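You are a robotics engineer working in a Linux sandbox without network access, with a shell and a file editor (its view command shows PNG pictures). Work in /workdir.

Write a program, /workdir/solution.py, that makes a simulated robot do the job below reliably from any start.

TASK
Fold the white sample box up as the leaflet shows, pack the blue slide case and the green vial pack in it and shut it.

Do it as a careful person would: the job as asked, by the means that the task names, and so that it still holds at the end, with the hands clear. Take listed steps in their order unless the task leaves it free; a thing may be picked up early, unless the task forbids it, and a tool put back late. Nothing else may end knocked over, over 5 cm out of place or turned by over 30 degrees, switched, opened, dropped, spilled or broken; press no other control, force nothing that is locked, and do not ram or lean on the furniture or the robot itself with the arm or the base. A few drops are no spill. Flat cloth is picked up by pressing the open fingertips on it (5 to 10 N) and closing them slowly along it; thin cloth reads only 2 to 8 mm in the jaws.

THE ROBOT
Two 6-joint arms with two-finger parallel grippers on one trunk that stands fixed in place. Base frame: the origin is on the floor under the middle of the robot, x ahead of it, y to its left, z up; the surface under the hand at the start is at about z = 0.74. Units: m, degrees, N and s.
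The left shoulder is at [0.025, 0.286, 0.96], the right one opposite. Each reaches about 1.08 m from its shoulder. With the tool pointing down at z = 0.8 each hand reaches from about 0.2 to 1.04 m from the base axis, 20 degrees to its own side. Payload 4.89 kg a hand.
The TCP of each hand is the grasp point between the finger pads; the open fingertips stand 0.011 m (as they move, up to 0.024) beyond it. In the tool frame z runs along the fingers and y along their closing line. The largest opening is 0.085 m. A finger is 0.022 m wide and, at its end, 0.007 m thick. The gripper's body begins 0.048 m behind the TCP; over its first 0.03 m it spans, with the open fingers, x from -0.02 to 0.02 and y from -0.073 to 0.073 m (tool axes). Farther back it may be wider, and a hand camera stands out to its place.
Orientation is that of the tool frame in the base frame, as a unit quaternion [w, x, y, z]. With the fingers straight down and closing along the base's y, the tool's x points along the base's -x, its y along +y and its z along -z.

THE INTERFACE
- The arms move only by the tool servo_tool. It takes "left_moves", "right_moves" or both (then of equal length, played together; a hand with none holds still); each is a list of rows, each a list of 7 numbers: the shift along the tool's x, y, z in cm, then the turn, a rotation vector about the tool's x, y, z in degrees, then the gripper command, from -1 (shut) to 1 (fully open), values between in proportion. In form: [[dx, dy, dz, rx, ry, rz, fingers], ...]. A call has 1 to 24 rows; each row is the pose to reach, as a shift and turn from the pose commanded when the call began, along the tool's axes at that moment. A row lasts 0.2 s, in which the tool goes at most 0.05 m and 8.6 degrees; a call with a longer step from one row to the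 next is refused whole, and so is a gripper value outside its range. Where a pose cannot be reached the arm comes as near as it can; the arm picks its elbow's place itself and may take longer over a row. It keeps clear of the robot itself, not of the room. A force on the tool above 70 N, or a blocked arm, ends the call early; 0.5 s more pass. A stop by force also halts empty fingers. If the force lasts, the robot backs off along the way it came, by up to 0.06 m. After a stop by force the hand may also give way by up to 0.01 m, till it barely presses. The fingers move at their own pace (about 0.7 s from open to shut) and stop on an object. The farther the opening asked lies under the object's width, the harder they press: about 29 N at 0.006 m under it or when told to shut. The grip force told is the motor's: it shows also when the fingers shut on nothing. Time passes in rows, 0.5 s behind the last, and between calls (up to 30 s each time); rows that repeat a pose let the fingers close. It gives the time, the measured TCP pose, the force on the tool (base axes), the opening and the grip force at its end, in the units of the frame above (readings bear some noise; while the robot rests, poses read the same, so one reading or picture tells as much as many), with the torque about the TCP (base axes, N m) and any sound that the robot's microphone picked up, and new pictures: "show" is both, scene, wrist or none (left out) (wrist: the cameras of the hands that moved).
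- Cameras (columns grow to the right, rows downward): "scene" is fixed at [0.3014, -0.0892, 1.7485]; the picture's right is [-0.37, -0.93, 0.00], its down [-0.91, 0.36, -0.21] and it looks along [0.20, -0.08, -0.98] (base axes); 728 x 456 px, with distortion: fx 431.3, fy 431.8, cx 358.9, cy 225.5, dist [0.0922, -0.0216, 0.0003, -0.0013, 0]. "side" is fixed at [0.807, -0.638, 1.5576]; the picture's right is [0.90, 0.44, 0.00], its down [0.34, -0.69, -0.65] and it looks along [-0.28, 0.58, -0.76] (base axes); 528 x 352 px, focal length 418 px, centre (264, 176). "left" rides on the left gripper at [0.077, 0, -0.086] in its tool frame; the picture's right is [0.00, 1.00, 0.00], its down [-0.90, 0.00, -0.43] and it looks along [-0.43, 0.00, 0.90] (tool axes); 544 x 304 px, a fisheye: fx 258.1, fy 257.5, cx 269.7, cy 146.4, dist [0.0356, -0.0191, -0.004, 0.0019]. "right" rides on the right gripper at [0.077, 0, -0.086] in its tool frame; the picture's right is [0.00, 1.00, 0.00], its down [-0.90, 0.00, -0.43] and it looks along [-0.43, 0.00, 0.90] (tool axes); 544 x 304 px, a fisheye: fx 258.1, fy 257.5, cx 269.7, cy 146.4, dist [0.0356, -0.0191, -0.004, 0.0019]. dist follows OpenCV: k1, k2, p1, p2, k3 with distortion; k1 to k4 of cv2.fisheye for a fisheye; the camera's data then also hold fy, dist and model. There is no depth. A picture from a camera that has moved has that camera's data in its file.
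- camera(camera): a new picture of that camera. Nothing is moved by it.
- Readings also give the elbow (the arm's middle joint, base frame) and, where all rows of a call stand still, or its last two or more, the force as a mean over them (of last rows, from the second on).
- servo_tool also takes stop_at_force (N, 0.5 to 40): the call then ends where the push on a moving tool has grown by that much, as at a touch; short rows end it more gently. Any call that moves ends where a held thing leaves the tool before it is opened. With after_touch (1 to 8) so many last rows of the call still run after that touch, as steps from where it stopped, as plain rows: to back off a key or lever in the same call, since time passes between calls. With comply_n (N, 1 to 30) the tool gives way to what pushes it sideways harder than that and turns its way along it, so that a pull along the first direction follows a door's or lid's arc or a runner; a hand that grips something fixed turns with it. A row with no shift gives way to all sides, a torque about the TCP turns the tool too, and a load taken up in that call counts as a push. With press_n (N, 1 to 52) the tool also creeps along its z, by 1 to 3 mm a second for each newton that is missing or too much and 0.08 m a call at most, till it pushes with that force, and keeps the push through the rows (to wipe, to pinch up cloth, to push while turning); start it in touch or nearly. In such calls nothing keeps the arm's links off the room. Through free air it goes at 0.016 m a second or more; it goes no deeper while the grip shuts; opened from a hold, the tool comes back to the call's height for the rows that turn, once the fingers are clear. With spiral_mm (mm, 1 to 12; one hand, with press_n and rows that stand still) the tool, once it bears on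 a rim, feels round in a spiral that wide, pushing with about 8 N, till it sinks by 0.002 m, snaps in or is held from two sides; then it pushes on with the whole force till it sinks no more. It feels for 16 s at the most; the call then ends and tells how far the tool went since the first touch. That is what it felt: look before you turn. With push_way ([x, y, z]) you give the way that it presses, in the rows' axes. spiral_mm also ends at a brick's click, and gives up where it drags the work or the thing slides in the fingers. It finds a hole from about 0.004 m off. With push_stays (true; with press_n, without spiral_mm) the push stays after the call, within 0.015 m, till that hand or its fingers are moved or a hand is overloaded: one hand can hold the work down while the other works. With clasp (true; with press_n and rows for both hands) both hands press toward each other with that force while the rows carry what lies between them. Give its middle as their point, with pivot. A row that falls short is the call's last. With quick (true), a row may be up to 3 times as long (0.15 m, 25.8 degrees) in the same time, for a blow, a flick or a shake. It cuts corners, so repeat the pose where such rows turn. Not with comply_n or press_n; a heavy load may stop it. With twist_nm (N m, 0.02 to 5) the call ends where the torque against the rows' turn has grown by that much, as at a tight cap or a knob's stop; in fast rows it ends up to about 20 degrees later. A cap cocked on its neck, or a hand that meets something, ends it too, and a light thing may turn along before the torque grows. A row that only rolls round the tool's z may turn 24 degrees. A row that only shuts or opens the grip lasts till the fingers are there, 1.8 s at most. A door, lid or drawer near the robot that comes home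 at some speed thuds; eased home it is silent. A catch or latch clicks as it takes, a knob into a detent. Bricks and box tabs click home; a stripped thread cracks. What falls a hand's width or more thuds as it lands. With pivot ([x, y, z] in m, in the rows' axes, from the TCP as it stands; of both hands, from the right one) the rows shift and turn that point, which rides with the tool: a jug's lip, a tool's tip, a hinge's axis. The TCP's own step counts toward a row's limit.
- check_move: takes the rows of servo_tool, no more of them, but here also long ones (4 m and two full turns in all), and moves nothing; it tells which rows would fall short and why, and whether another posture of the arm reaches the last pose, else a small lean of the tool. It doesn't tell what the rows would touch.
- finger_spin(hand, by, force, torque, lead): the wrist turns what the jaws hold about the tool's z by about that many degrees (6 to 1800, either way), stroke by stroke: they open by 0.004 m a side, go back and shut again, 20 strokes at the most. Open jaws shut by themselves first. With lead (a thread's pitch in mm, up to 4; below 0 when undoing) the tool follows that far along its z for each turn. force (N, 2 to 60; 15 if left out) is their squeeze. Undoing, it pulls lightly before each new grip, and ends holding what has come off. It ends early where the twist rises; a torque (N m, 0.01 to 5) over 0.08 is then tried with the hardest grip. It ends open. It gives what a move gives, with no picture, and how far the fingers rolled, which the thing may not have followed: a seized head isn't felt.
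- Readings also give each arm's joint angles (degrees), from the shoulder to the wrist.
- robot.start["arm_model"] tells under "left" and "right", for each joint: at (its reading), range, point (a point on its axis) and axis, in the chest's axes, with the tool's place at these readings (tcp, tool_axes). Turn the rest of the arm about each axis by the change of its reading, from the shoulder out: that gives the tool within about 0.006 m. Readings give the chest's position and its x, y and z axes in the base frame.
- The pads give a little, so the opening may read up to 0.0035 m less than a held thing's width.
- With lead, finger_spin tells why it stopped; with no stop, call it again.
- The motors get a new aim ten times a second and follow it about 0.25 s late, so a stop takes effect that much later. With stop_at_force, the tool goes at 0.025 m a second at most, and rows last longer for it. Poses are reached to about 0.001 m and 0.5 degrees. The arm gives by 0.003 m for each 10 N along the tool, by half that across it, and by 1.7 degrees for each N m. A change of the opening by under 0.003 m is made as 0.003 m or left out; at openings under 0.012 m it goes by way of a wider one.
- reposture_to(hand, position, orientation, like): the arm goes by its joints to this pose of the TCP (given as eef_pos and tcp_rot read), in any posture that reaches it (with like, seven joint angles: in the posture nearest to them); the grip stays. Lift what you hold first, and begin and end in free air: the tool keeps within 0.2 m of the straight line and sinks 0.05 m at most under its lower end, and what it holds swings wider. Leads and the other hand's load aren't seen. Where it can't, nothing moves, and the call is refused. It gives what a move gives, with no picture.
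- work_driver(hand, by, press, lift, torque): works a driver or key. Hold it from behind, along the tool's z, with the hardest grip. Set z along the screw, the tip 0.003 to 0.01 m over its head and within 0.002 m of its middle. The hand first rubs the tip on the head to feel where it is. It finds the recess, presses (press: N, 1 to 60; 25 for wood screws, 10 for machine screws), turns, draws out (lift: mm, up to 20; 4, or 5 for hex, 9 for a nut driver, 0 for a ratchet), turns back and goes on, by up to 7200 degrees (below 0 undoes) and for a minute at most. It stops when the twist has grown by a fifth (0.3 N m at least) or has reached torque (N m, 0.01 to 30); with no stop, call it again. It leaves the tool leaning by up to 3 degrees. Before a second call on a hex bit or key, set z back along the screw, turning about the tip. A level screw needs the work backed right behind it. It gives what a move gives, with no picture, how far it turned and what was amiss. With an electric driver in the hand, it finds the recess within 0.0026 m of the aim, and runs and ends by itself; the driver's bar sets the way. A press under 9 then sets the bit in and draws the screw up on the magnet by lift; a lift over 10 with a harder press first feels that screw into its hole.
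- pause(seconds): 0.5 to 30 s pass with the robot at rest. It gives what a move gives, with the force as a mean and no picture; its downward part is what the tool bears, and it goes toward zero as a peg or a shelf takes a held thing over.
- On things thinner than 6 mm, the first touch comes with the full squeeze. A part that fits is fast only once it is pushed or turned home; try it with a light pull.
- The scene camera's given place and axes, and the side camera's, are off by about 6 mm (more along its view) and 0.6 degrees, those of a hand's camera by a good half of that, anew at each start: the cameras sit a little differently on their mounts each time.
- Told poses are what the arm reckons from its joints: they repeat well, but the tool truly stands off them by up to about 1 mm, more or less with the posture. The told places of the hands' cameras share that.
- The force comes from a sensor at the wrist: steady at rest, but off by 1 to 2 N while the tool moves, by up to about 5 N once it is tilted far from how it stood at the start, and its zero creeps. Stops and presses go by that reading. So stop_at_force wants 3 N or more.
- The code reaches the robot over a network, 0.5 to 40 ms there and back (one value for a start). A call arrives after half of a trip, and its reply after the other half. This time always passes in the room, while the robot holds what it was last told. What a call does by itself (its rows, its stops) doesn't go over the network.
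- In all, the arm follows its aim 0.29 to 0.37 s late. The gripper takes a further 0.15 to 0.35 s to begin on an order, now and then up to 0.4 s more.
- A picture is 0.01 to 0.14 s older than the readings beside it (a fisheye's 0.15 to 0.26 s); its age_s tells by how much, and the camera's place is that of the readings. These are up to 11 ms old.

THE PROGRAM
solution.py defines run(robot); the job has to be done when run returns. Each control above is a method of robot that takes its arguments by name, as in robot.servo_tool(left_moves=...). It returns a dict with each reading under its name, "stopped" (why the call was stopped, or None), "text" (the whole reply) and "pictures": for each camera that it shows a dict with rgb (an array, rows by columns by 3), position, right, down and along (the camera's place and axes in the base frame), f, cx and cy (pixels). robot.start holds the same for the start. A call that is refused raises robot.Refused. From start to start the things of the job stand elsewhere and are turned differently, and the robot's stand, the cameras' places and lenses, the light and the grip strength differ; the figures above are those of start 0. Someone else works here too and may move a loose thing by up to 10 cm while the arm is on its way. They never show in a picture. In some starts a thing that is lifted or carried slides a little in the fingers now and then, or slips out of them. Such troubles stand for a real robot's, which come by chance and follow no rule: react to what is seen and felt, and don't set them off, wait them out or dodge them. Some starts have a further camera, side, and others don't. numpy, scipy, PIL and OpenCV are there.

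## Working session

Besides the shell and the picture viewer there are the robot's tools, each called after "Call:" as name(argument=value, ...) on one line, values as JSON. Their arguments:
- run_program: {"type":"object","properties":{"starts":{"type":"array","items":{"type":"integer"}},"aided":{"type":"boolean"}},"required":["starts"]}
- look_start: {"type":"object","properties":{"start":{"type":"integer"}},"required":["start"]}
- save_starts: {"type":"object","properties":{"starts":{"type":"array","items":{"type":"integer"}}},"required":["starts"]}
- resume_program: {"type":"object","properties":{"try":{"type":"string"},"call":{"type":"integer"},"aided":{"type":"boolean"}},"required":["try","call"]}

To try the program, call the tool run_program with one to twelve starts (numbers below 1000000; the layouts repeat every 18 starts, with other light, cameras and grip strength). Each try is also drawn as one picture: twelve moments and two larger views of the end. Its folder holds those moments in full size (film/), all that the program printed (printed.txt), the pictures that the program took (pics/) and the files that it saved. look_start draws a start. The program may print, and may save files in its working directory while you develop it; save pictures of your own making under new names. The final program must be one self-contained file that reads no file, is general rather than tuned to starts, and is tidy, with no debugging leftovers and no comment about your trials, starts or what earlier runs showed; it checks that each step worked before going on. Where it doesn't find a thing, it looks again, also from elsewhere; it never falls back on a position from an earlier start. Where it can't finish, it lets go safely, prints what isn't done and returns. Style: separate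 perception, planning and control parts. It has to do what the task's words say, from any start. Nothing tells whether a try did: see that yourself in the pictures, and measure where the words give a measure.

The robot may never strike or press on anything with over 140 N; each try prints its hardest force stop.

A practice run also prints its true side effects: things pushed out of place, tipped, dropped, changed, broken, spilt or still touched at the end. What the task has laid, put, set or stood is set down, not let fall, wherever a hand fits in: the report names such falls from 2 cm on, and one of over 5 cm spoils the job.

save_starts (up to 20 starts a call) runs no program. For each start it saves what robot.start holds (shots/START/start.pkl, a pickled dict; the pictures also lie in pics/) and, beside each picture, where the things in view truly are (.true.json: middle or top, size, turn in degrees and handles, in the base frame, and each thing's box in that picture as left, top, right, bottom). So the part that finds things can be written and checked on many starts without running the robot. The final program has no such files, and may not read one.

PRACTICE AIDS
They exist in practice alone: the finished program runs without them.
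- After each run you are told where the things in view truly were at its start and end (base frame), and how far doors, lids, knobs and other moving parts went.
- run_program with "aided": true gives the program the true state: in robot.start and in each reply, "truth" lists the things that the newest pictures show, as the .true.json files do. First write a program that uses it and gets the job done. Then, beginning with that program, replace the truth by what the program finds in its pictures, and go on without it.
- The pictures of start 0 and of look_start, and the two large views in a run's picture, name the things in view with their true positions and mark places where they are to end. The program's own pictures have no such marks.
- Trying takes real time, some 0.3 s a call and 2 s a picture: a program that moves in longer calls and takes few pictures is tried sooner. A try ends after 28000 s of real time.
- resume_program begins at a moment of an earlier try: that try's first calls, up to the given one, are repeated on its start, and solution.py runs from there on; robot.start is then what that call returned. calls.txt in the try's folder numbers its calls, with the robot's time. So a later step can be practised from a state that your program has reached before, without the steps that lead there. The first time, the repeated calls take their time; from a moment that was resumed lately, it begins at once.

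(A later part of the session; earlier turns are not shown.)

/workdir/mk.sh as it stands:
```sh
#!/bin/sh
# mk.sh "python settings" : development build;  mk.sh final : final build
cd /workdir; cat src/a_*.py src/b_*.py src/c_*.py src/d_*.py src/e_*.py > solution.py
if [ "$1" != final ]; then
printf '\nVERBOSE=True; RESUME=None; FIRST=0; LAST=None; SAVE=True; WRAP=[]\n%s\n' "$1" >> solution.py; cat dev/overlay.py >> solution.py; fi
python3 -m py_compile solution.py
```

Call:
run_program(starts=[115,133,151,127,1008,113], aided=true)

```text
start 115: the program ran to its end; ended at 100 s after 51 calls; force stops 0; side effects: none; picture: runs/072_start115/film.png
truly, at the start (base frame, m): white sample box middle [0.6, -0.149, 0.741], turned 176.0 degrees; blue slide case middle [0.496, 0.315, 0.749], turned 119.0 degrees; white sample box inside top [0.6, -0.15, 0.743], turned 176.0 degrees; green vial pack middle [0.392, -0.266, 0.749], turned 27.0 degrees; white sample box back wall middle [0.593, -0.244, 0.741], turned to -0.0 degrees (shut 90.0, open 0.0); white sample box lid middle [0.587, -0.334, 0.741], turned to 0.0 degrees (shut 90.0, open 0.0); white sample box inner wall middle [0.611, 0.001, 0.741], turned to 0.0 degrees (shut 90.0, open 0.0); white sample box right lid wing middle [0.492, -0.331, 0.741], turned to 0.0 degrees (shut 90.0, open 0.0); white sample box right back ear middle [0.488, -0.236, 0.741], turned to 0.0 degrees (shut 90.0, open 0.0); white sample box left lid wing middle [0.682, -0.344, 0.741], turned to 0.0 degrees (shut 90.0, open 0.0); white sample box left back ear middle [0.699, -0.251, 0.741], turned to 0.0 degrees (shut 90.0, open 0.0); white sample box lid flap middle [0.581, -0.42, 0.741], turned to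 0.0 degrees (shut 90.0, open 0.0); white sample box wall top middle [0.609, -0.026, 0.741], turned to -0.0 degrees (shut 90.0, open 0.0); white sample box front wall middle [0.607, -0.053, 0.741], turned to -0.0 degrees (shut 90.0, open 0.0); white sample box right side middle [0.495, -0.141, 0.741], turned to -0.0 degrees (shut 90.0, open 0.0); box leaflet middle [0.889, 0.048, 0.873], turned -85.0 degrees
truly, at the end (base frame, m): white sample box middle [0.541, -0.006, 0.742], turned 180.0 degrees; blue slide case middle [0.496, 0.315, 0.749], turned 119.0 degrees; white sample box inside top [0.541, -0.008, 0.743], turned 180.0 degrees; green vial pack middle [0.414, -0.441, 0.749], turned 26.0 degrees; white sample box lid flap middle [0.539, -0.278, 0.742], turned to -0.0 degrees (shut 90.0, open 0.0); white sample box right lid wing middle [0.445, -0.195, 0.742], turned to 0.0 degrees (shut 90.0, open 0.0); white sample box lid middle [0.54, -0.192, 0.742], turned to 0.1 degrees (shut 90.0, open 0.0)
truly, parts that move: white sample box back wall turns from 90 (shut) to 0 (open) degrees: -0 at the start, -0.1 to -0 on the way, -0.1 at the end; white sample box lid turns from 90 (shut) to 0 (open) degrees: 0 at the start, 0 to 0.1 on the way, 0.1 at the end; white sample box inner wall turns from 90 (shut) to 0 (open) degrees: 0 at the start, 0 to 0 on the way, -0 at the end; white sample box right lid wing turns from 90 (shut) to 0 (open) degrees: 0 at the start, 0 to 0 on the way, 0 at the end; white sample box right back ear turns from 90 (shut) to 0 (open) degrees: 0 at the start, 0 to 0.1 on the way, 0.1 at the end; white sample box left lid wing turns from 90 (shut) to 0 (open) degrees: 0 at the start, 0 to 0 on the way, 0 at the end; white sample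 box left back ear turns from 90 (shut) to 0 (open) degrees: 0 at the start, 0 to 0.1 on the way, 0.1 at the end; white sample box lid flap turns from 90 (shut) to 0 (open) degrees: 0 at the start, 0 to 0 on the way, -0 at the end
100s c51 == 0  box[0, -1],0
100s c51 DONE  box[0, -1],0

start 133: the program ran to its end; ended at 99 s after 52 calls; force stops 0; side effects: none; picture: runs/072_start133/film.png
truly, at the start (base frame, m): white sample box middle [0.6, -0.148, 0.741], turned 176.0 degrees; blue slide case middle [0.496, 0.315, 0.749], turned 119.0 degrees; white sample box inside top [0.6, -0.15, 0.743], turned 176.0 degrees; green vial pack middle [0.392, -0.266, 0.749], turned 27.0 degrees; white sample box right lid wing middle [0.492, -0.33, 0.741], turned to 0.0 degrees (shut 90.0, open 0.0); white sample box lid middle [0.587, -0.334, 0.741], turned to 0.0 degrees (shut 90.0, open 0.0); white sample box lid flap middle [0.581, -0.42, 0.741], turned to 0.0 degrees (shut 90.0, open 0.0); white sample box right back ear middle [0.488, -0.236, 0.741], turned to 0.0 degrees (shut 90.0, open 0.0); white sample box back wall middle [0.593, -0.244, 0.741], turned to -0.0 degrees (shut 90.0, open 0.0); white sample box left lid wing middle [0.682, -0.344, 0.741], turned to 0.0 degrees (shut 90.0, open 0.0); white sample box left back ear middle [0.699, -0.251, 0.741], turned to 0.0 degrees (shut 90.0, open 0.0); white sample box right side middle [0.495, -0.141, 0.741], turned to -0.0 degrees (shut 90.0, open 0.0); white sample box inner wall middle [0.611, 0.001, 0.741], turned to 0.0 degrees (shut 90.0, open 0.0); white sample box wall top middle [0.609, -0.026, 0.741], turned to -0.0 degrees (shut 90.0, open 0.0); white sample box right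 front ear middle [0.502, -0.044, 0.741], turned to -0.0 degrees (shut 90.0, open 0.0); white sample box front wall middle [0.607, -0.053, 0.741], turned to -0.0 degrees (shut 90.0, open 0.0)
truly, at the end (base frame, m): white sample box middle [0.539, 0.0, 0.742], turned 180.0 degrees; blue slide case middle [0.496, 0.315, 0.749], turned 119.0 degrees; white sample box inside top [0.539, -0.002, 0.743], turned 180.0 degrees; green vial pack middle [0.415, -0.441, 0.749], turned 26.0 degrees; white sample box lid flap middle [0.538, -0.272, 0.742], turned to 0.0 degrees (shut 90.0, open 0.0); white sample box right lid wing middle [0.443, -0.189, 0.742], turned to 0.1 degrees (shut 90.0, open 0.0)
truly, parts that move: white sample box right lid wing turns from 90 (shut) to 0 (open) degrees: 0 at the start, 0 to 0.1 on the way, 0.1 at the end; white sample box lid turns from 90 (shut) to 0 (open) degrees: 0 at the start, 0 to 0 on the way, 0 at the end; white sample box lid flap turns from 90 (shut) to 0 (open) degrees: 0 at the start, 0 to 0 on the way, 0 at the end; white sample box right back ear turns from 90 (shut) to 0 (open) degrees: 0 at the start, 0 to 0 on the way, 0 at the end; white sample box back wall turns from 90 (shut) to 0 (open) degrees: -0 at the start, -0.2 to -0 on the way, -0.2 at the end; white sample box left lid wing turns from 90 (shut) to 0 (open) degrees: 0 at the start, 0 to 0.1 on the way, 0.1 at the end; white sample box left back ear turns from 90 (shut) to 0 (open) degrees: 0 at the start, 0 to 0.1 on the way, 0.1 at the end; white sample box right side turns from 90 (shut) to 0 (open) degrees: -0 at the start, -0.1 to -0 on the way, -0.1 at the end
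99s c52 == 0  box[1, -1],0
99s c52 DONE  box[1, -1],0

start 151: the program ran to its end; ended at 102 s after 53 calls; force stops 0; side effects: none; picture: runs/072_start151/film.png
truly, at the start (base frame, m): white sample box middle [0.6, -0.148, 0.741], turned 176.0 degrees; blue slide case middle [0.496, 0.315, 0.749], turned 119.0 degrees; white sample box inside top [0.6, -0.15, 0.743], turned 176.0 degrees; green vial pack middle [0.392, -0.266, 0.749], turned 27.0 degrees; white sample box right lid wing middle [0.492, -0.33, 0.741], turned to 0.0 degrees (shut 90.0, open 0.0); white sample box lid middle [0.587, -0.334, 0.741], turned to 0.0 degrees (shut 90.0, open 0.0); white sample box right back ear middle [0.488, -0.236, 0.741], turned to 0.0 degrees (shut 90.0, open 0.0); white sample box lid flap middle [0.581, -0.42, 0.741], turned to 0.0 degrees (shut 90.0, open 0.0); white sample box back wall middle [0.593, -0.244, 0.741], turned to -0.0 degrees (shut 90.0, open 0.0); white sample box inner wall middle [0.611, 0.001, 0.741], turned to 0.0 degrees (shut 90.0, open 0.0); white sample box wall top middle [0.609, -0.026, 0.741], turned to -0.0 degrees (shut 90.0, open 0.0); white sample box left lid wing middle [0.682, -0.344, 0.741], turned to 0.0 degrees (shut 90.0, open 0.0); white sample box right side middle [0.495, -0.141, 0.741], turned to -0.0 degrees (shut 90.0, open 0.0); white sample box right front ear middle [0.502, -0.044, 0.741], turned to -0.0 degrees (shut 90.0, open 0.0); white sample box front wall middle [0.607, -0.053, 0.741], turned to -0.0 degrees (shut 90.0, open 0.0); white sample box left back ear middle [0.699, -0.251, 0.741], turned to 0.0 degrees (shut 90.0, open 0.0)
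truly, at the end (base frame, m): white sample box middle [0.541, 0.005, 0.742], turned 180.0 degrees; blue slide case middle [0.496, 0.315, 0.749], turned 119.0 degrees; white sample box inside top [0.541, 0.003, 0.743], turned 180.0 degrees; green vial pack middle [0.414, -0.44, 0.749], turned 26.0 degrees; white sample box lid flap middle [0.54, -0.267, 0.741], turned to 0.0 degrees (shut 90.0, open 0.0); white sample box right lid wing middle [0.445, -0.184, 0.742], turned to 0.1 degrees (shut 90.0, open 0.0)
truly, parts that move: white sample box right lid wing turns from 90 (shut) to 0 (open) degrees: 0 at the start, 0 to 0.1 on the way, 0.1 at the end; white sample box lid turns from 90 (shut) to 0 (open) degrees: 0 at the start, 0 to 0 on the way, 0 at the end; white sample box right back ear turns from 90 (shut) to 0 (open) degrees: 0 at the start, 0 to 0.1 on the way, 0.1 at the end; white sample box lid flap turns from 90 (shut) to 0 (open) degrees: 0 at the start, 0 to 0 on the way, 0 at the end; white sample box back wall turns from 90 (shut) to 0 (open) degrees: -0 at the start, -0.1 to -0 on the way, -0.1 at the end; white sample box inner wall turns from 90 (shut) to 0 (open) degrees: 0 at the start, 0 to 0 on the way, -0 at the end; white sample box wall top turns from 90 (shut) to 0 (open) degrees: -0 at the start, -0 to -0 on the way, -0 at the end; white sample box left lid wing turns from 90 (shut) to 0 (open) degrees: 0 at the start, 0 to 0 on the way, 0 at the end
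102s c53 == 0  box[0, 1],0
102s c53 DONE  box[0, 1],0

start 127: the program ran to its end; ended at 98 s after 52 calls; force stops 0; side effects: none; picture: runs/072_start127/film.png
truly, at the start (base frame, m): white sample box middle [0.495, 0.045, 0.741], turned -128.0 degrees; blue slide case middle [0.475, 0.325, 0.749], turned 160.0 degrees; white sample box inside top [0.496, 0.044, 0.743], turned -128.0 degrees; green vial pack middle [0.518, -0.324, 0.749], turned -105.0 degrees; white sample box right lid wing middle [0.584, -0.147, 0.741], turned to 0.0 degrees (shut 90.0, open 0.0); white sample box lid flap middle [0.708, -0.124, 0.741], turned to 0.0 degrees (shut 90.0, open 0.0); white sample box lid middle [0.641, -0.071, 0.741], turned to 0.0 degrees (shut 90.0, open 0.0); white sample box right back ear middle [0.504, -0.097, 0.741], turned to 0.0 degrees (shut 90.0, open 0.0); white sample box left front ear middle [0.484, 0.188, 0.741], turned to -0.0 degrees (shut 90.0, open 0.0); white sample box left side middle [0.56, 0.128, 0.741], turned to -0.0 degrees (shut 90.0, open 0.0); white sample box back wall middle [0.57, -0.014, 0.741], turned to -0.0 degrees (shut 90.0, open 0.0); white sample box left lid wing middle [0.702, 0.002, 0.741], turned to 0.0 degrees (shut 90.0, open 0.0); white sample box left back ear middle [0.635, 0.069, 0.741], turned to 0.0 degrees (shut 90.0, open 0.0); box leaflet middle [0.944, -0.028, 0.873], turned -81.0 degrees; white sample box right side middle [0.429, -0.038, 0.741], turned to -0.0 degrees (shut 90.0, open 0.0); white sample box front wall middle [0.42, 0.104, 0.741], turned to -0.0 degrees (shut 90.0, open 0.0)
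truly, at the end (base frame, m): white sample box middle [0.54, 0.01, 0.742], turned -180.0 degrees; blue slide case middle [0.475, 0.325, 0.749], turned 160.0 degrees; white sample box inside top [0.54, 0.009, 0.743], turned -180.0 degrees; green vial pack middle [0.414, -0.382, 0.749], turned -105.0 degrees; white sample box lid flap middle [0.54, -0.262, 0.742], turned to -0.0 degrees (shut 90.0, open 0.0); white sample box right lid wing middle [0.445, -0.179, 0.742], turned to 0.1 degrees (shut 90.0, open 0.0)
truly, parts that move: white sample box right lid wing turns from 90 (shut) to 0 (open) degrees: 0 at the start, 0 to 0.1 on the way, 0.1 at the end; white sample box lid flap turns from 90 (shut) to 0 (open) degrees: 0 at the start, 0 to 0 on the way, -0 at the end; white sample box lid turns from 90 (shut) to 0 (open) degrees: 0 at the start, 0 to 0 on the way, 0 at the end; white sample box right back ear turns from 90 (shut) to 0 (open) degrees: 0 at the start, 0 to 0 on the way, 0 at the end; white sample box left front ear turns from 90 (shut) to 0 (open) degrees: -0 at the start, -0 to 0.1 on the way, 0.1 at the end; white sample box left side turns from 90 (shut) to 0 (open) degrees: -0 at the start, -0.1 to -0 on the way, -0.1 at the end; white sample box back wall turns from 90 (shut) to 0 (open) degrees: -0 at the start, -0.1 to -0 on the way, -0.1 at the end; white sample box left lid wing turns from 90 (shut) to 0 (open) degrees: 0 at the start, 0 to 0 on the way, 0 at the end
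98s c52 == 0  box[0, 0],-0
98s c52 DONE  box[0, 0],-0

start 1008: the program ran to its end; ended at 128 s after 70 calls; force stops 0; side effects: none; picture: runs/072_start1008/film.png
truly, at the start (base frame, m): white sample box middle [0.448, -0.075, 0.741], turned -95.0 degrees; blue slide case middle [0.475, 0.128, 0.749], turned 173.0 degrees; white sample box inside top [0.45, -0.075, 0.743], turned -95.0 degrees; green vial pack middle [0.47, -0.373, 0.749], turned -134.0 degrees; white sample box left lid wing middle [0.646, 0.002, 0.741], turned to 0.0 degrees (shut 90.0, open 0.0); white sample box left back ear middle [0.553, 0.021, 0.741], turned to 0.0 degrees (shut 90.0, open 0.0); white sample box right back ear middle [0.533, -0.189, 0.741], turned to 0.0 degrees (shut 90.0, open 0.0); white sample box right lid wing middle [0.628, -0.187, 0.741], turned to 0.0 degrees (shut 90.0, open 0.0); box leaflet middle [0.916, -0.014, 0.873], turned -80.0 degrees; white sample box right side middle [0.438, -0.18, 0.741], turned to -0.0 degrees (shut 90.0, open 0.0); white sample box lid middle [0.634, -0.092, 0.741], turned to -0.0 degrees (shut 90.0, open 0.0); white sample box left side middle [0.458, 0.03, 0.741], turned to -0.0 degrees (shut 90.0, open 0.0); white sample box lid flap middle [0.719, -0.1, 0.741], turned to 0.0 degrees (shut 90.0, open 0.0); white sample box back wall middle [0.544, -0.084, 0.741], turned to -0.0 degrees (shut 90.0, open 0.0); white sample box right front ear middle [0.341, -0.171, 0.741], turned to -0.0 degrees (shut 90.0, open 0.0); white sample box left front ear middle [0.361, 0.039, 0.741], turned to -0.0 degrees (shut 90.0, open 0.0)
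truly, at the end (base frame, m): white sample box middle [0.54, 0.008, 0.742], turned 180.0 degrees; blue slide case middle [0.477, 0.29, 0.749], turned 174.0 degrees; white sample box inside top [0.54, 0.007, 0.743], turned 180.0 degrees; green vial pack middle [0.403, -0.381, 0.749], turned -134.0 degrees; white sample box lid flap middle [0.54, -0.264, 0.742], turned to 0.0 degrees (shut 90.0, open 0.0); white sample box right lid wing middle [0.445, -0.181, 0.742], turned to 0.1 degrees (shut 90.0, open 0.0)
truly, parts that move: white sample box left lid wing turns from 90 (shut) to 0 (open) degrees: 0 at the start, 0 to 0 on the way, 0 at the end; white sample box left back ear turns from 90 (shut) to 0 (open) degrees: 0 at the start, 0 to 0.1 on the way, 0.1 at the end; white sample box right back ear turns from 90 (shut) to 0 (open) degrees: 0 at the start, 0 to 0.1 on the way, 0.1 at the end; white sample box right lid wing turns from 90 (shut) to 0 (open) degrees: 0 at the start, 0 to 0.1 on the way, 0.1 at the end; white sample box right side turns from 90 (shut) to 0 (open) degrees: -0 at the start, -0.1 to -0 on the way, -0.1 at the end; white sample box lid turns from 90 (shut) to 0 (open) degrees: -0 at the start, -0 to -0 on the way, -0 at the end; white sample box left side turns from 90 (shut) to 0 (open) degrees: -0 at the start, -0.1 to -0 on the way, -0.1 at the end; white sample box lid flap turns from 90 (shut) to 0 (open) degrees: 0 at the start, 0 to 0 on the way, 0 at the end
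128s c70 == 0  box[1, 0],-0
128s c70 DONE  box[1, 0],-0

start 113: the program ran to its end; ended at 149 s after 80 calls; force stops 0; side effects: none; picture: runs/072_start113/film.png
truly, at the start (base frame, m): white sample box middle [0.56, -0.132, 0.741], turned -45.0 degrees; blue slide case middle [0.42, 0.091, 0.749], turned 144.0 degrees; white sample box inside top [0.561, -0.131, 0.743], turned -45.0 degrees; green vial pack middle [0.545, -0.414, 0.749], turned -57.0 degrees; white sample box left lid wing middle [0.627, 0.069, 0.741], turned to 0.0 degrees (shut 90.0, open 0.0); white sample box lid middle [0.692, -0.001, 0.741], turned to 0.0 degrees (shut 90.0, open 0.0); white sample box left back ear middle [0.553, 0.01, 0.741], turned to 0.0 degrees (shut 90.0, open 0.0); white sample box lid flap middle [0.753, 0.06, 0.741], turned to 0.0 degrees (shut 90.0, open 0.0); white sample box back wall middle [0.628, -0.065, 0.741], turned to -0.0 degrees (shut 90.0, open 0.0); white sample box right lid wing middle [0.761, -0.066, 0.741], turned to 0.0 degrees (shut 90.0, open 0.0); white sample box left side middle [0.486, -0.057, 0.741], turned to -0.0 degrees (shut 90.0, open 0.0); white sample box right back ear middle [0.702, -0.14, 0.741], turned to 0.0 degrees (shut 90.0, open 0.0); white sample box right front ear middle [0.565, -0.276, 0.741], turned to -0.0 degrees (shut 90.0, open 0.0); white sample box right side middle [0.634, -0.207, 0.741], turned to -0.0 degrees (shut 90.0, open 0.0); white sample box inner wall middle [0.453, -0.238, 0.741], turned to 0.0 degrees (shut 90.0, open 0.0); white sample box left front ear middle [0.417, -0.126, 0.741], turned to -0.0 degrees (shut 90.0, open 0.0)
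truly, at the end (base frame, m): white sample box middle [0.541, 0.008, 0.742], turned -180.0 degrees; blue slide case middle [0.368, 0.261, 0.749], turned 144.0 degrees; white sample box inside top [0.541, 0.007, 0.743], turned -180.0 degrees; green vial pack middle [0.669, -0.408, 0.749], turned -57.0 degrees; white sample box lid flap middle [0.543, -0.264, 0.742], turned to 0.0 degrees (shut 90.0, open 0.0); white sample box right lid wing middle [0.447, -0.182, 0.742], turned to 0.1 degrees (shut 90.0, open 0.0)
truly, parts that move: white sample box left lid wing turns from 90 (shut) to 0 (open) degrees: 0 at the start, 0 to 0 on the way, 0 at the end; white sample box lid turns from 90 (shut) to 0 (open) degrees: 0 at the start, 0 to 0 on the way, 0 at the end; white sample box left back ear turns from 90 (shut) to 0 (open) degrees: 0 at the start, 0 to 0.1 on the way, 0.1 at the end; white sample box lid flap turns from 90 (shut) to 0 (open) degrees: 0 at the start, 0 to 0 on the way, 0 at the end; white sample box back wall turns from 90 (shut) to 0 (open) degrees: -0 at the start, -0.1 to -0 on the way, -0.1 at the end; white sample box right lid wing turns from 90 (shut) to 0 (open) degrees: 0 at the start, 0 to 0.1 on the way, 0.1 at the end; white sample box left side turns from 90 (shut) to 0 (open) degrees: -0 at the start, -0.1 to -0 on the way, -0.1 at the end; white sample box right back ear turns from 90 (shut) to 0 (open) degrees: 0 at the start, 0 to 0.1 on the way, 0.1 at the end
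149s c80 == 0  box[0, 0],-0
149s c80 DONE  box[0, 0],-0
```

```bash
cd /workdir; for s in 115 133 151 127 1008 113; do echo "## $s"; grep -E "^c[0-9]+ [0-9]+s l .* r .*w8[4-6]" runs/072_start$s/trace.txt | python3 -c "
import sys,re
print(' | '.join(' '.join('%.1f'%((a*a+b*b)**.5) for a,b,c in (eval(m) for m in re.findall(r'F(\[.*?\])',l))) for l in sys.stdin))"; done
```

```text
## 115
1.1 0.2 | 0.4 0.4 | 0.4 1.7 | 0.6 1.9 | 2.8 2.3 | 3.5 4.4 | 4.0 5.1 | 0.7 1.9 | 0.4 0.7
## 133
0.3 1.5 | 0.4 1.2 | 0.6 0.7 | 1.1 0.7 | 0.9 0.5 | 3.2 2.6 | 5.9 5.0 | 5.2 5.7 | 0.3 1.2 | 0.3 1.3
## 151
0.3 0.3 | 0.6 0.6 | 0.5 0.6 | 0.6 1.2 | 0.1 0.7 | 0.5 0.9 | 3.3 3.9 | 3.9 3.7 | 3.1 2.9 | 0.5 0.3 | 0.3 0.5
## 127
0.4 0.4 | 0.2 0.1 | 0.6 0.3 | 0.1 0.4 | 0.4 0.4 | 2.7 3.4 | 1.3 2.3 | 2.0 4.0 | 0.6 1.4 | 0.4 0.3
## 1008
0.3 0.7 | 0.5 0.9 | 0.4 0.1 | 0.5 0.7 | 0.4 1.1 | 0.9 0.5 | 1.5 0.3 | 4.3 3.8 | 3.5 3.9 | 2.9 4.1 | 1.0 1.4 | 0.8 1.0
## 113
0.1 0.6 | 0.4 0.1 | 0.5 0.1 | 1.1 0.9 | 1.6 1.0 | 4.5 4.5 | 2.0 3.0 | 1.0 0.6 | 0.8 0.1 | 0.2 0.2 | 0.1 0.3 | 0.6 0.6 | 0.9 0.6 | 0.5 0.6 | 1.4 2.0 | 2.2 3.5 | 2.1 3.2 | 2.7 3.1 | 0.9 0.6 | 0.2 0.2
```

```bash
cd /workdir; ./mk.sh final; awk 'length>120' solution.py | wc -l; diff solution.py bak/solution_v2.py; grep -nE "open\(|pickle|truth|overlay|VERBOSE" solution.py; cp solution.py bak/solution_v3.py; cp -r src bak/src_v3; python3 -c "print([(s,s%18) for s in range(3600,3618)])"
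```

```text
0
1029c1029
<         """Slides the blank over the table between both hands' open fingertips, which close in till both feel it."""
---
>         """Slides the blank over the table between both hands' open fingertips."""
1041,1046c1041,1042
<         outward = left_side * path[0].axes[:, 1]
<         for gap in (-.3, -.7, -1.1, -1.5, -1.9):
<             hands.go_both(poses(path[:1], gap, .8), 2.5)
<             if min(side * outward @ hands.force(hand) for hand, side in SIDES.items()) > 2:
<                 break
<         hands.go_both(poses(path, gap, .8))
---
>         hands.go_both(poses(path[:1], -.7, .8), 2.5)
>         hands.go_both(poses(path, -.7, .8))
[(3600, 0), (3601, 1), (3602, 2), (3603, 3), (3604, 4), (3605, 5), (3606, 6), (3607, 7), (3608, 8), (3609, 9), (3610, 10), (3611, 11), (3612, 12), (3613, 13), (3614, 14), (3615, 15), (3616, 16), (3617, 17)]
```

Call:
run_program(starts=[3600,3601,3602,3603,3604,3605,3606,3607,3608])

```text
start 3600: the program ran to its end; ended at 764 s after 386 calls; force stops 0; side effects: none; picture: runs/073_start3600/film.png
truly, at the start (base frame, m): white sample box middle [0.448, -0.075, 0.741], turned -95.0 degrees; blue slide case middle [0.475, 0.128, 0.749], turned 173.0 degrees; white sample box inside top [0.45, -0.075, 0.743], turned -95.0 degrees; green vial pack middle [0.47, -0.373, 0.749], turned -134.0 degrees; white sample box left back ear middle [0.553, 0.021, 0.741], turned to 0.0 degrees (shut 90.0, open 0.0); white sample box left side middle [0.458, 0.03, 0.741], turned to -0.0 degrees (shut 90.0, open 0.0); white sample box left lid wing middle [0.646, 0.002, 0.741], turned to 0.0 degrees (shut 90.0, open 0.0); white sample box back wall middle [0.544, -0.084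, 0.741], turned to -0.0 degrees (shut 90.0, open 0.0); white sample box lid middle [0.634, -0.092, 0.741], turned to -0.0 degrees (shut 90.0, open 0.0); white sample box left front ear middle [0.361, 0.039, 0.741], turned to -0.0 degrees (shut 90.0, open 0.0); white sample box right back ear middle [0.533, -0.189, 0.741], turned to 0.0 degrees (shut 90.0, open 0.0); white sample box lid flap middle [0.719, -0.1, 0.741], turned to 0.0 degrees (shut 90.0, open 0.0); white sample box front wall middle [0.353, -0.066, 0.741], turned to -0.0 degrees (shut 90.0, open 0.0); white sample box right lid wing middle [0.628, -0.187, 0.741], turned to 0.0 degrees (shut 90.0, open 0.0); white sample box wall top middle [0.326, -0.063, 0.741], turned to -0.0 degrees (shut 90.0, open 0.0); white sample box right side middle [0.438, -0.18, 0.741], turned to -0.0 degrees (shut 90.0, open 0.0)
truly, at the end (base frame, m): white sample box middle [0.548, 0.017, 0.741], turned -179.0 degrees; blue slide case middle [0.514, 0.018, 0.752], turned 91.0 degrees; white sample box inside top [0.548, 0.015, 0.743], turned -179.0 degrees; green vial pack middle [0.576, 0.014, 0.752], turned -89.0 degrees
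truly, parts that move: white sample box left back ear turns from 90 (shut) to 0 (open) degrees: 0 at the start, -1.1 to 165.8 on the way, 89.4 at the end; white sample box left side turns from 90 (shut) to 0 (open) degrees: -0 at the start, -0 to 134.8 on the way, 89.5 at the end; white sample box left lid wing turns from 90 (shut) to 0 (open) degrees: 0 at the start, 0 to 150 on the way, 87.7 at the end; white sample box back wall turns from 90 (shut) to 0 (open) degrees: -0 at the start, -1.5 to 90.7 on the way, 87.3 at the end; white sample box lid turns from 90 (shut) to 0 (open) degrees: -0 at the start, -0.5 to 92.8 on the way, 92.8 at the end; white sample box left front ear turns from 90 (shut) to 0 (open) degrees: -0 at the start, -1.1 to 154.2 on the way, 89.6 at the end; white sample box right back ear turns from 90 (shut) to 0 (open) degrees: 0 at the start, -0.2 to 163.4 on the way, 89.4 at the end; white sample box lid flap turns from 90 (shut) to 0 (open) degrees: 0 at the start, -7.4 to 103.5 on the way, 86.8 at the end
The box is folded, packed and shut.

start 3601: the program ran to its end; ended at 633 s after 318 calls; force stops 0; side effects: none; picture: runs/073_start3601/film.png
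truly, at the start (base frame, m): white sample box middle [0.495, 0.045, 0.741], turned -128.0 degrees; blue slide case middle [0.475, 0.325, 0.749], turned 160.0 degrees; white sample box inside top [0.496, 0.044, 0.743], turned -128.0 degrees; green vial pack middle [0.518, -0.324, 0.749], turned -105.0 degrees; white sample box lid flap middle [0.708, -0.124, 0.741], turned to 0.0 degrees (shut 90.0, open 0.0); white sample box right lid wing middle [0.584, -0.147, 0.741], turned to 0.0 degrees (shut 90.0, open 0.0); white sample box lid middle [0.641, -0.071, 0.741], turned to 0.0 degrees (shut 90.0, open 0.0); white sample box left lid wing middle [0.702, 0.002, 0.741], turned to 0.0 degrees (shut 90.0, open 0.0); white sample box right back ear middle [0.504, -0.097, 0.741], turned to 0.0 degrees (shut 90.0, open 0.0); white sample box back wall middle [0.57, -0.014, 0.741], turned to -0.0 degrees (shut 90.0, open 0.0); box leaflet middle [0.944, -0.028, 0.873], turned -81.0 degrees; white sample box left back ear middle [0.635, 0.069, 0.741], turned to 0.0 degrees (shut 90.0, open 0.0); white sample box right side middle [0.429, -0.038, 0.741], turned to -0.0 degrees (shut 90.0, open 0.0); white sample box left side middle [0.56, 0.128, 0.741], turned to -0.0 degrees (shut 90.0, open 0.0); white sample box left front ear middle [0.484, 0.188, 0.741], turned to -0.0 degrees (shut 90.0, open 0.0)
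truly, at the end (base frame, m): white sample box middle [0.544, 0.017, 0.741], turned 180.0 degrees; blue slide case middle [0.507, 0.018, 0.752], turned 90.0 degrees; white sample box inside top [0.544, 0.015, 0.743], turned 180.0 degrees; green vial pack middle [0.569, 0.014, 0.752], turned -91.0 degrees
truly, parts that move: white sample box lid flap turns from 90 (shut) to 0 (open) degrees: 0 at the start, -7.2 to 103.9 on the way, 86.8 at the end; white sample box right lid wing turns from 90 (shut) to 0 (open) degrees: 0 at the start, 0 to 152.7 on the way, 88.4 at the end; white sample box lid turns from 90 (shut) to 0 (open) degrees: 0 at the start, -0.4 to 92.8 on the way, 92.8 at the end; white sample box left lid wing turns from 90 (shut) to 0 (open) degrees: 0 at the start, 0 to 151.1 on the way, 87.9 at the end; white sample box right back ear turns from 90 (shut) to 0 (open) degrees: 0 at the start, -0.1 to 164.7 on the way, 89.4 at the end; white sample box back wall turns from 90 (shut) to 0 (open) degrees: -0 at the start, -1.3 to 90.7 on the way, 87.3 at the end; white sample box left back ear turns from 90 (shut) to 0 (open) degrees: 0 at the start, -0.8 to 162.7 on the way, 89.4 at the end; white sample box right side turns from 90 (shut) to 0 (open) degrees: -0 at the start, -0.1 to 131.9 on the way, 89.5 at the end
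The box is folded, packed and shut.

start 3602: the program ran to its end; ended at 694 s after 360 calls; force stops 0; side effects: none; picture: runs/073_start3602/film.png
truly, at the start (base frame, m): white sample box middle [0.51, -0.01, 0.741], turned -96.0 degrees; blue slide case middle [0.439, 0.215, 0.749], turned 172.0 degrees; white sample box inside top [0.512, -0.01, 0.743], turned -96.0 degrees; green vial pack middle [0.479, -0.236, 0.749], turned -159.0 degrees; white sample box right back ear middle [0.593, -0.125, 0.741], turned to 0.0 degrees (shut 90.0, open 0.0); white sample box right lid wing middle [0.688, -0.125, 0.741], turned to 0.0 degrees (shut 90.0, open 0.0); white sample box left side middle [0.522, 0.095, 0.741], turned to -0.0 degrees (shut 90.0, open 0.0); white sample box left back ear middle [0.616, 0.084, 0.741], turned to 0.0 degrees (shut 90.0, open 0.0); white sample box right side middle [0.498, -0.115, 0.741], turned to -0.0 degrees (shut 90.0, open 0.0); white sample box left front ear middle [0.425, 0.106, 0.741], turned to -0.0 degrees (shut 90.0, open 0.0); white sample box lid middle [0.695, -0.03, 0.741], turned to -0.0 degrees (shut 90.0, open 0.0); white sample box back wall middle [0.605, -0.02, 0.741], turned to -0.0 degrees (shut 90.0, open 0.0); white sample box left lid wing middle [0.709, 0.064, 0.741], turned to 0.0 degrees (shut 90.0, open 0.0); white sample box lid flap middle [0.781, -0.04, 0.741], turned to 0.0 degrees (shut 90.0, open 0.0); white sample box right front ear middle [0.402, -0.104, 0.741], turned to -0.0 degrees (shut 90.0, open 0.0); white sample box front wall middle [0.415, 0.001, 0.741], turned to -0.0 degrees (shut 90.0, open 0.0)
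truly, at the end (base frame, m): white sample box middle [0.549, 0.018, 0.741], turned 178.0 degrees; blue slide case middle [0.513, 0.021, 0.752], turned 88.0 degrees; white sample box inside top [0.549, 0.016, 0.743], turned 178.0 degrees; green vial pack middle [0.575, 0.013, 0.752], turned -92.0 degrees
truly, parts that move: white sample box right back ear turns from 90 (shut) to 0 (open) degrees: 0 at the start, -0.2 to 164.2 on the way, 89.4 at the end; white sample box right lid wing turns from 90 (shut) to 0 (open) degrees: 0 at the start, 0 to 150.2 on the way, 87.8 at the end; white sample box left side turns from 90 (shut) to 0 (open) degrees: -0 at the start, -0.1 to 135.1 on the way, 89.6 at the end; white sample box left back ear turns from 90 (shut) to 0 (open) degrees: 0 at the start, -1.5 to 163.4 on the way, 89.4 at the end; white sample box right side turns from 90 (shut) to 0 (open) degrees: -0 at the start, -0.1 to 133.5 on the way, 89.6 at the end; white sample box left front ear turns from 90 (shut) to 0 (open) degrees: -0 at the start, -1.6 to 153.6 on the way, 89.6 at the end; white sample box lid turns from 90 (shut) to 0 (open) degrees: -0 at the start, -0.4 to 93.6 on the way, 93.6 at the end; white sample box back wall turns from 90 (shut) to 0 (open) degrees: -0 at the start, -0.8 to 90.7 on the way, 87.4 at the end
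The box is folded, packed and shut.

start 3603: the program ran to its end; ended at 695 s after 355 calls; force stops 0; side effects: none; picture: runs/073_start3603/film.png
truly, at the start (base frame, m): white sample box middle [0.56, -0.013, 0.741], turned 177.0 degrees; blue slide case middle [0.461, 0.237, 0.749], turned 159.0 degrees; white sample box inside top [0.56, -0.015, 0.743], turned 177.0 degrees; green vial pack middle [0.355, -0.183, 0.749], turned -153.0 degrees; white sample box left lid wing middle [0.646, -0.206, 0.741], turned to 0.0 degrees (shut 90.0, open 0.0); white sample box lid middle [0.551, -0.199, 0.741], turned to 0.0 degrees (shut 90.0, open 0.0); white sample box lid flap middle [0.547, -0.285, 0.741], turned to 0.0 degrees (shut 90.0, open 0.0); white sample box inner wall middle [0.567, 0.137, 0.741], turned to 0.0 degrees (shut 90.0, open 0.0); white sample box left back ear middle [0.66, -0.113, 0.741], turned to 0.0 degrees (shut 90.0, open 0.0); white sample box wall top middle [0.566, 0.11, 0.741], turned to -0.0 degrees (shut 90.0, open 0.0); white sample box back wall middle [0.555, -0.109, 0.741], turned to -0.0 degrees (shut 90.0, open 0.0); white sample box right lid wing middle [0.456, -0.197, 0.741], turned to 0.0 degrees (shut 90.0, open 0.0); white sample box front wall middle [0.564, 0.083, 0.741], turned to -0.0 degrees (shut 90.0, open 0.0); white sample box right front ear middle [0.459, 0.089, 0.741], turned to -0.0 degrees (shut 90.0, open 0.0); white sample box left front ear middle [0.67, 0.079, 0.741], turned to -0.0 degrees (shut 90.0, open 0.0); white sample box right back ear middle [0.45, -0.103, 0.741], turned to 0.0 degrees (shut 90.0, open 0.0)
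truly, at the end (base frame, m): white sample box middle [0.547, 0.018, 0.741], turned 179.0 degrees; blue slide case middle [0.511, 0.019, 0.752], turned 89.0 degrees; white sample box inside top [0.547, 0.016, 0.743], turned 179.0 degrees; green vial pack middle [0.574, 0.014, 0.752], turned -91.0 degrees
truly, parts that move: white sample box left lid wing turns from 90 (shut) to 0 (open) degrees: 0 at the start, 0 to 154.1 on the way, 89.5 at the end; white sample box lid turns from 90 (shut) to 0 (open) degrees: 0 at the start, -0.4 to 92.7 on the way, 92.7 at the end; white sample box lid flap turns from 90 (shut) to 0 (open) degrees: 0 at the start, -6.9 to 103.9 on the way, 86.8 at the end; white sample box inner wall turns from 90 (shut) to 0 (open) degrees: 0 at the start, 0 to 121.6 on the way, 86.4 at the end; white sample box left back ear turns from 90 (shut) to 0 (open) degrees: 0 at the start, -0.6 to 162.3 on the way, 89.4 at the end; white sample box wall top turns from 90 (shut) to 0 (open) degrees: -0 at the start, -0 to 95.8 on the way, 92.7 at the end; white sample box back wall turns from 90 (shut) to 0 (open) degrees: -0 at the start, -1.3 to 90.7 on the way, 87.3 at the end; white sample box right lid wing turns from 90 (shut) to 0 (open) degrees: 0 at the start, 0 to 151.9 on the way, 88.2 at the end
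The box is folded, packed and shut.

start 3604: the program ran to its end; ended at 672 s after 336 calls; force stops 0; side effects: none; picture: runs/073_start3604/film.png
truly, at the start (base frame, m): white sample box middle [0.564, 0.065, 0.741], turned -145.0 degrees; blue slide case middle [0.526, 0.289, 0.749], turned -176.0 degrees; white sample box inside top [0.565, 0.064, 0.743], turned -145.0 degrees; green vial pack middle [0.524, -0.239, 0.749], turned 56.0 degrees; white sample box right lid wing middle [0.595, -0.144, 0.741], turned to 0.0 degrees (shut 90.0, open 0.0); white sample box lid middle [0.671, -0.087, 0.741], turned to 0.0 degrees (shut 90.0, open 0.0); white sample box lid flap middle [0.721, -0.157, 0.741], turned to 0.0 degrees (shut 90.0, open 0.0); white sample box left front ear middle [0.594, 0.206, 0.741], turned to -0.0 degrees (shut 90.0, open 0.0); white sample box right back ear middle [0.533, -0.073, 0.741], turned to 0.0 degrees (shut 90.0, open 0.0); white sample box inner wall middle [0.477, 0.188, 0.741], turned to 0.0 degrees (shut 90.0, open 0.0); white sample box wall top middle [0.493, 0.166, 0.741], turned to -0.0 degrees (shut 90.0, open 0.0); white sample box back wall middle [0.619, -0.013, 0.741], turned to -0.0 degrees (shut 90.0, open 0.0); white sample box front wall middle [0.508, 0.143, 0.741], turned to -0.0 degrees (shut 90.0, open 0.0); white sample box left lid wing middle [0.751, -0.034, 0.741], turned to 0.0 degrees (shut 90.0, open 0.0); white sample box left side middle [0.65, 0.126, 0.741], turned to -0.0 degrees (shut 90.0, open 0.0); white sample box left back ear middle [0.705, 0.049, 0.741], turned to 0.0 degrees (shut 90.0, open 0.0)
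truly, at the end (base frame, m): white sample box middle [0.564, 0.015, 0.741], turned 179.0 degrees; blue slide case middle [0.528, 0.011, 0.752], turned -90.0 degrees; white sample box inside top [0.564, 0.014, 0.743], turned 179.0 degrees; green vial pack middle [0.591, 0.012, 0.752], turned 89.0 degrees
truly, parts that move: white sample box right lid wing turns from 90 (shut) to 0 (open) degrees: 0 at the start, 0 to 154.3 on the way, 89.6 at the end; white sample box lid turns from 90 (shut) to 0 (open) degrees: 0 at the start, -0.5 to 93.5 on the way, 93.5 at the end; white sample box lid flap turns from 90 (shut) to 0 (open) degrees: 0 at the start, -7.3 to 102.2 on the way, 86.2 at the end; white sample box left front ear turns from 90 (shut) to 0 (open) degrees: -0 at the start, -1.9 to 155 on the way, 89.6 at the end; white sample box right back ear turns from 90 (shut) to 0 (open) degrees: 0 at the start, -1 to 162.7 on the way, 89.4 at the end; white sample box inner wall turns from 90 (shut) to 0 (open) degrees: 0 at the start, 0 to 123.5 on the way, 86.7 at the end; white sample box wall top turns from 90 (shut) to 0 (open) degrees: -0 at the start, -0 to 95.8 on the way, 92.4 at the end; white sample box back wall turns from 90 (shut) to 0 (open) degrees: -0 at the start, -1.3 to 90.7 on the way, 87.4 at the end
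The box is folded, packed and shut.

start 3605: the program ran to its end; ended at 678 s after 346 calls; force stops 0; side effects: none; picture: runs/073_start3605/film.png
truly, at the start (base frame, m): white sample box middle [0.56, -0.132, 0.741], turned -45.0 degrees; blue slide case middle [0.42, 0.091, 0.749], turned 144.0 degrees; white sample box inside top [0.561, -0.131, 0.743], turned -45.0 degrees; green vial pack middle [0.545, -0.414, 0.749], turned -57.0 degrees; white sample box left lid wing middle [0.627, 0.069, 0.741], turned to 0.0 degrees (shut 90.0, open 0.0); white sample box left back ear middle [0.553, 0.01, 0.741], turned to 0.0 degrees (shut 90.0, open 0.0); white sample box lid middle [0.692, -0.001, 0.741], turned to 0.0 degrees (shut 90.0, open 0.0); white sample box back wall middle [0.628, -0.065, 0.741], turned to -0.0 degrees (shut 90.0, open 0.0); white sample box lid flap middle [0.753, 0.06, 0.741], turned to 0.0 degrees (shut 90.0, open 0.0); white sample box right front ear middle [0.565, -0.276, 0.741], turned to -0.0 degrees (shut 90.0, open 0.0); white sample box left side middle [0.486, -0.057, 0.741], turned to -0.0 degrees (shut 90.0, open 0.0); white sample box right lid wing middle [0.761, -0.066, 0.741], turned to 0.0 degrees (shut 90.0, open 0.0); white sample box inner wall middle [0.453, -0.238, 0.741], turned to 0.0 degrees (shut 90.0, open 0.0); white sample box wall top middle [0.473, -0.219, 0.741], turned to -0.0 degrees (shut 90.0, open 0.0); white sample box front wall middle [0.492, -0.2, 0.741], turned to -0.0 degrees (shut 90.0, open 0.0); white sample box right back ear middle [0.702, -0.14, 0.741], turned to 0.0 degrees (shut 90.0, open 0.0)
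truly, at the end (base frame, m): white sample box middle [0.547, 0.014, 0.741], turned -180.0 degrees; blue slide case middle [0.511, 0.015, 0.752], turned 89.0 degrees; white sample box inside top [0.547, 0.012, 0.743], turned -180.0 degrees; green vial pack middle [0.573, 0.014, 0.752], turned -90.0 degrees
truly, parts that move: white sample box left lid wing turns from 90 (shut) to 0 (open) degrees: 0 at the start, 0 to 151.4 on the way, 87.7 at the end; white sample box left back ear turns from 90 (shut) to 0 (open) degrees: 0 at the start, -1.2 to 164.3 on the way, 89.4 at the end; white sample box lid turns from 90 (shut) to 0 (open) degrees: 0 at the start, -0.4 to 92.6 on the way, 92.6 at the end; white sample box back wall turns from 90 (shut) to 0 (open) degrees: -0 at the start, -1.3 to 90.7 on the way, 87.3 at the end; white sample box lid flap turns from 90 (shut) to 0 (open) degrees: 0 at the start, -7.1 to 103.4 on the way, 87 at the end; white sample box right front ear turns from 90 (shut) to 0 (open) degrees: -0 at the start, -0 to 153.8 on the way, 89.6 at the end; white sample box left side turns from 90 (shut) to 0 (open) degrees: -0 at the start, -0.1 to 134.8 on the way, 89.5 at the end; white sample box right lid wing turns from 90 (shut) to 0 (open) degrees: 0 at the start, 0 to 154.2 on the way, 89.5 at the end
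The box is folded, packed and shut.

start 3606: the program ran to its end; ended at 673 s after 345 calls; force stops 0; side effects: none; picture: runs/073_start3606/film.png
truly, at the start (base frame, m): white sample box middle [0.58, 0.063, 0.741], turned -42.0 degrees; blue slide case middle [0.498, 0.264, 0.749], turned 35.0 degrees; white sample box inside top [0.582, 0.064, 0.743], turned -42.0 degrees; green vial pack middle [0.357, -0.254, 0.749], turned -39.0 degrees; white sample box left lid wing middle [0.638, 0.267, 0.741], turned to 0.0 degrees (shut 90.0, open 0.0); white sample box right front ear middle [0.593, -0.08, 0.741], turned to -0.0 degrees (shut 90.0, open 0.0); white sample box inner wall middle [0.479, -0.048, 0.741], turned to 0.0 degrees (shut 90.0, open 0.0); white sample box wall top middle [0.497, -0.028, 0.741], turned to -0.0 degrees (shut 90.0, open 0.0); white sample box front wall middle [0.516, -0.008, 0.741], turned to -0.0 degrees (shut 90.0, open 0.0); white sample box left back ear middle [0.567, 0.205, 0.741], turned to 0.0 degrees (shut 90.0, open 0.0); white sample box lid flap middle [0.764, 0.264, 0.741], turned to 0.0 degrees (shut 90.0, open 0.0); white sample box lid middle [0.706, 0.201, 0.741], turned to 0.0 degrees (shut 90.0, open 0.0); white sample box right side middle [0.659, -0.008, 0.741], turned to -0.0 degrees (shut 90.0, open 0.0); white sample box back wall middle [0.645, 0.134, 0.741], turned to -0.0 degrees (shut 90.0, open 0.0); white sample box left front ear middle [0.437, 0.062, 0.741], turned to -0.0 degrees (shut 90.0, open 0.0); white sample box left side middle [0.502, 0.134, 0.741], turned to -0.0 degrees (shut 90.0, open 0.0)
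truly, at the end (base frame, m): white sample box middle [0.543, 0.017, 0.741], turned -179.0 degrees; blue slide case middle [0.508, 0.013, 0.752], turned 91.0 degrees; white sample box inside top [0.543, 0.015, 0.743], turned -179.0 degrees; green vial pack middle [0.571, 0.017, 0.752], turned -89.0 degrees
truly, parts that move: white sample box left lid wing turns from 90 (shut) to 0 (open) degrees: 0 at the start, 0 to 150.1 on the way, 87.7 at the end; white sample box right front ear turns from 90 (shut) to 0 (open) degrees: -0 at the start, -0 to 151.8 on the way, 89.6 at the end; white sample box inner wall turns from 90 (shut) to 0 (open) degrees: 0 at the start, 0 to 122.7 on the way, 86.7 at the end; white sample box wall top turns from 90 (shut) to 0 (open) degrees: -0 at the start, -0 to 95.8 on the way, 92.4 at the end; white sample box front wall turns from 90 (shut) to 0 (open) degrees: -0 at the start, -0.1 to 90.6 on the way, 89.4 at the end; white sample box left back ear turns from 90 (shut) to 0 (open) degrees: 0 at the start, -0.2 to 164.2 on the way, 89.4 at the end; white sample box lid flap turns from 90 (shut) to 0 (open) degrees: 0 at the start, -6.8 to 100.2 on the way, 87.3 at the end; white sample box lid turns from 90 (shut) to 0 (open) degrees: 0 at the start, -0.4 to 92.1 on the way, 92.1 at the end
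The box is folded, packed and shut.

start 3607: the program ran to its end; ended at 675 s after 344 calls; force stops 0; side effects: none; picture: runs/073_start3607/film.png
truly, at the start (base frame, m): white sample box middle [0.6, -0.148, 0.741], turned 176.0 degrees; blue slide case middle [0.496, 0.315, 0.749], turned 119.0 degrees; white sample box inside top [0.6, -0.15, 0.743], turned 176.0 degrees; green vial pack middle [0.392, -0.266, 0.749], turned 27.0 degrees; white sample box right lid wing middle [0.492, -0.33, 0.741], turned to 0.0 degrees (shut 90.0, open 0.0); white sample box lid middle [0.587, -0.334, 0.741], turned to 0.0 degrees (shut 90.0, open 0.0); white sample box right back ear middle [0.488, -0.236, 0.741], turned to 0.0 degrees (shut 90.0, open 0.0); white sample box lid flap middle [0.581, -0.42, 0.741], turned to 0.0 degrees (shut 90.0, open 0.0); white sample box back wall middle [0.593, -0.244, 0.741], turned to -0.0 degrees (shut 90.0, open 0.0); white sample box inner wall middle [0.611, 0.001, 0.741], turned to 0.0 degrees (shut 90.0, open 0.0); white sample box left lid wing middle [0.682, -0.344, 0.741], turned to 0.0 degrees (shut 90.0, open 0.0); white sample box wall top middle [0.609, -0.026, 0.741], turned to -0.0 degrees (shut 90.0, open 0.0); white sample box right front ear middle [0.502, -0.044, 0.741], turned to -0.0 degrees (shut 90.0, open 0.0); white sample box right side middle [0.495, -0.141, 0.741], turned to -0.0 degrees (shut 90.0, open 0.0); white sample box front wall middle [0.607, -0.053, 0.741], turned to -0.0 degrees (shut 90.0, open 0.0); white sample box left back ear middle [0.699, -0.251, 0.741], turned to 0.0 degrees (shut 90.0, open 0.0)
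truly, at the end (base frame, m): white sample box middle [0.546, 0.003, 0.741], turned 179.0 degrees; blue slide case middle [0.512, 0.004, 0.752], turned 89.0 degrees; white sample box inside top [0.546, 0.001, 0.743], turned 179.0 degrees; green vial pack middle [0.573, -0.002, 0.752], turned 89.0 degrees
truly, parts that move: white sample box right lid wing turns from 90 (shut) to 0 (open) degrees: 0 at the start, 0 to 152.9 on the way, 88.8 at the end; white sample box lid turns from 90 (shut) to 0 (open) degrees: 0 at the start, -0.2 to 92.6 on the way, 92.6 at the end; white sample box right back ear turns from 90 (shut) to 0 (open) degrees: 0 at the start, -0.2 to 161.6 on the way, 89.4 at the end; white sample box lid flap turns from 90 (shut) to 0 (open) degrees: 0 at the start, -7.3 to 102.3 on the way, 87 at the end; white sample box back wall turns from 90 (shut) to 0 (open) degrees: -0 at the start, -0.9 to 90.7 on the way, 87.3 at the end; white sample box inner wall turns from 90 (shut) to 0 (open) degrees: 0 at the start, 0 to 108.7 on the way, 85.7 at the end; white sample box left lid wing turns from 90 (shut) to 0 (open) degrees: 0 at the start, 0 to 149.2 on the way, 87.8 at the end; white sample box wall top turns from 90 (shut) to 0 (open) degrees: -0 at the start, -0 to 97.6 on the way, 93.5 at the end
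The box is folded, packed and shut.

start 3608: the program ran to its end; ended at 659 s after 328 calls; force stops 0; side effects: none; picture: runs/073_start3608/film.png
truly, at the start (base frame, m): white sample box middle [0.589, -0.045, 0.741], turned -100.0 degrees; blue slide case middle [0.687, 0.229, 0.749], turned 134.0 degrees; white sample box inside top [0.591, -0.046, 0.743], turned -100.0 degrees; green vial pack middle [0.528, -0.272, 0.749], turned -160.0 degrees; white sample box left back ear middle [0.701, 0.042, 0.741], turned to 0.0 degrees (shut 90.0, open 0.0); white sample box left side middle [0.608, 0.059, 0.741], turned to -0.0 degrees (shut 90.0, open 0.0); white sample box right back ear middle [0.665, -0.166, 0.741], turned to 0.0 degrees (shut 90.0, open 0.0); white sample box right side middle [0.571, -0.149, 0.741], turned to -0.0 degrees (shut 90.0, open 0.0); white sample box right lid wing middle [0.759, -0.172, 0.741], turned to 0.0 degrees (shut 90.0, open 0.0); white sample box left lid wing middle [0.792, 0.016, 0.741], turned to 0.0 degrees (shut 90.0, open 0.0); white sample box left front ear middle [0.512, 0.075, 0.741], turned to -0.0 degrees (shut 90.0, open 0.0); white sample box right front ear middle [0.475, -0.132, 0.741], turned to -0.0 degrees (shut 90.0, open 0.0); white sample box back wall middle [0.684, -0.062, 0.741], turned to -0.0 degrees (shut 90.0, open 0.0); white sample box lid middle [0.773, -0.078, 0.741], turned to -0.0 degrees (shut 90.0, open 0.0); white sample box front wall middle [0.495, -0.029, 0.741], turned to -0.0 degrees (shut 90.0, open 0.0); white sample box lid flap middle [0.857, -0.093, 0.741], turned to 0.0 degrees (shut 90.0, open 0.0)
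truly, at the end (base frame, m): white sample box middle [0.562, 0.014, 0.741], turned 180.0 degrees; blue slide case middle [0.525, 0.015, 0.752], turned 90.0 degrees; white sample box inside top [0.562, 0.012, 0.743], turned 180.0 degrees; green vial pack middle [0.588, 0.009, 0.752], turned -91.0 degrees
truly, parts that move: white sample box left back ear turns from 90 (shut) to 0 (open) degrees: 0 at the start, -0.4 to 164.7 on the way, 89.4 at the end; white sample box left side turns from 90 (shut) to 0 (open) degrees: -0 at the start, -0 to 134.4 on the way, 89.5 at the end; white sample box right back ear turns from 90 (shut) to 0 (open) degrees: 0 at the start, 0 to 162.5 on the way, 89.4 at the end; white sample box right side turns from 90 (shut) to 0 (open) degrees: -0 at the start, -0 to 131.5 on the way, 89.5 at the end; white sample box right lid wing turns from 90 (shut) to 0 (open) degrees: 0 at the start, 0 to 152.8 on the way, 88.7 at the end; white sample box left lid wing turns from 90 (shut) to 0 (open) degrees: 0 at the start, 0 to 150.9 on the way, 87.7 at the end; white sample box left front ear turns from 90 (shut) to 0 (open) degrees: -0 at the start, -0.4 to 153.7 on the way, 89.6 at the end; white sample box right front ear turns from 90 (shut) to 0 (open) degrees: -0 at the start, -0 to 153.2 on the way, 89.6 at the end
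The box is folded, packed and shut.
```

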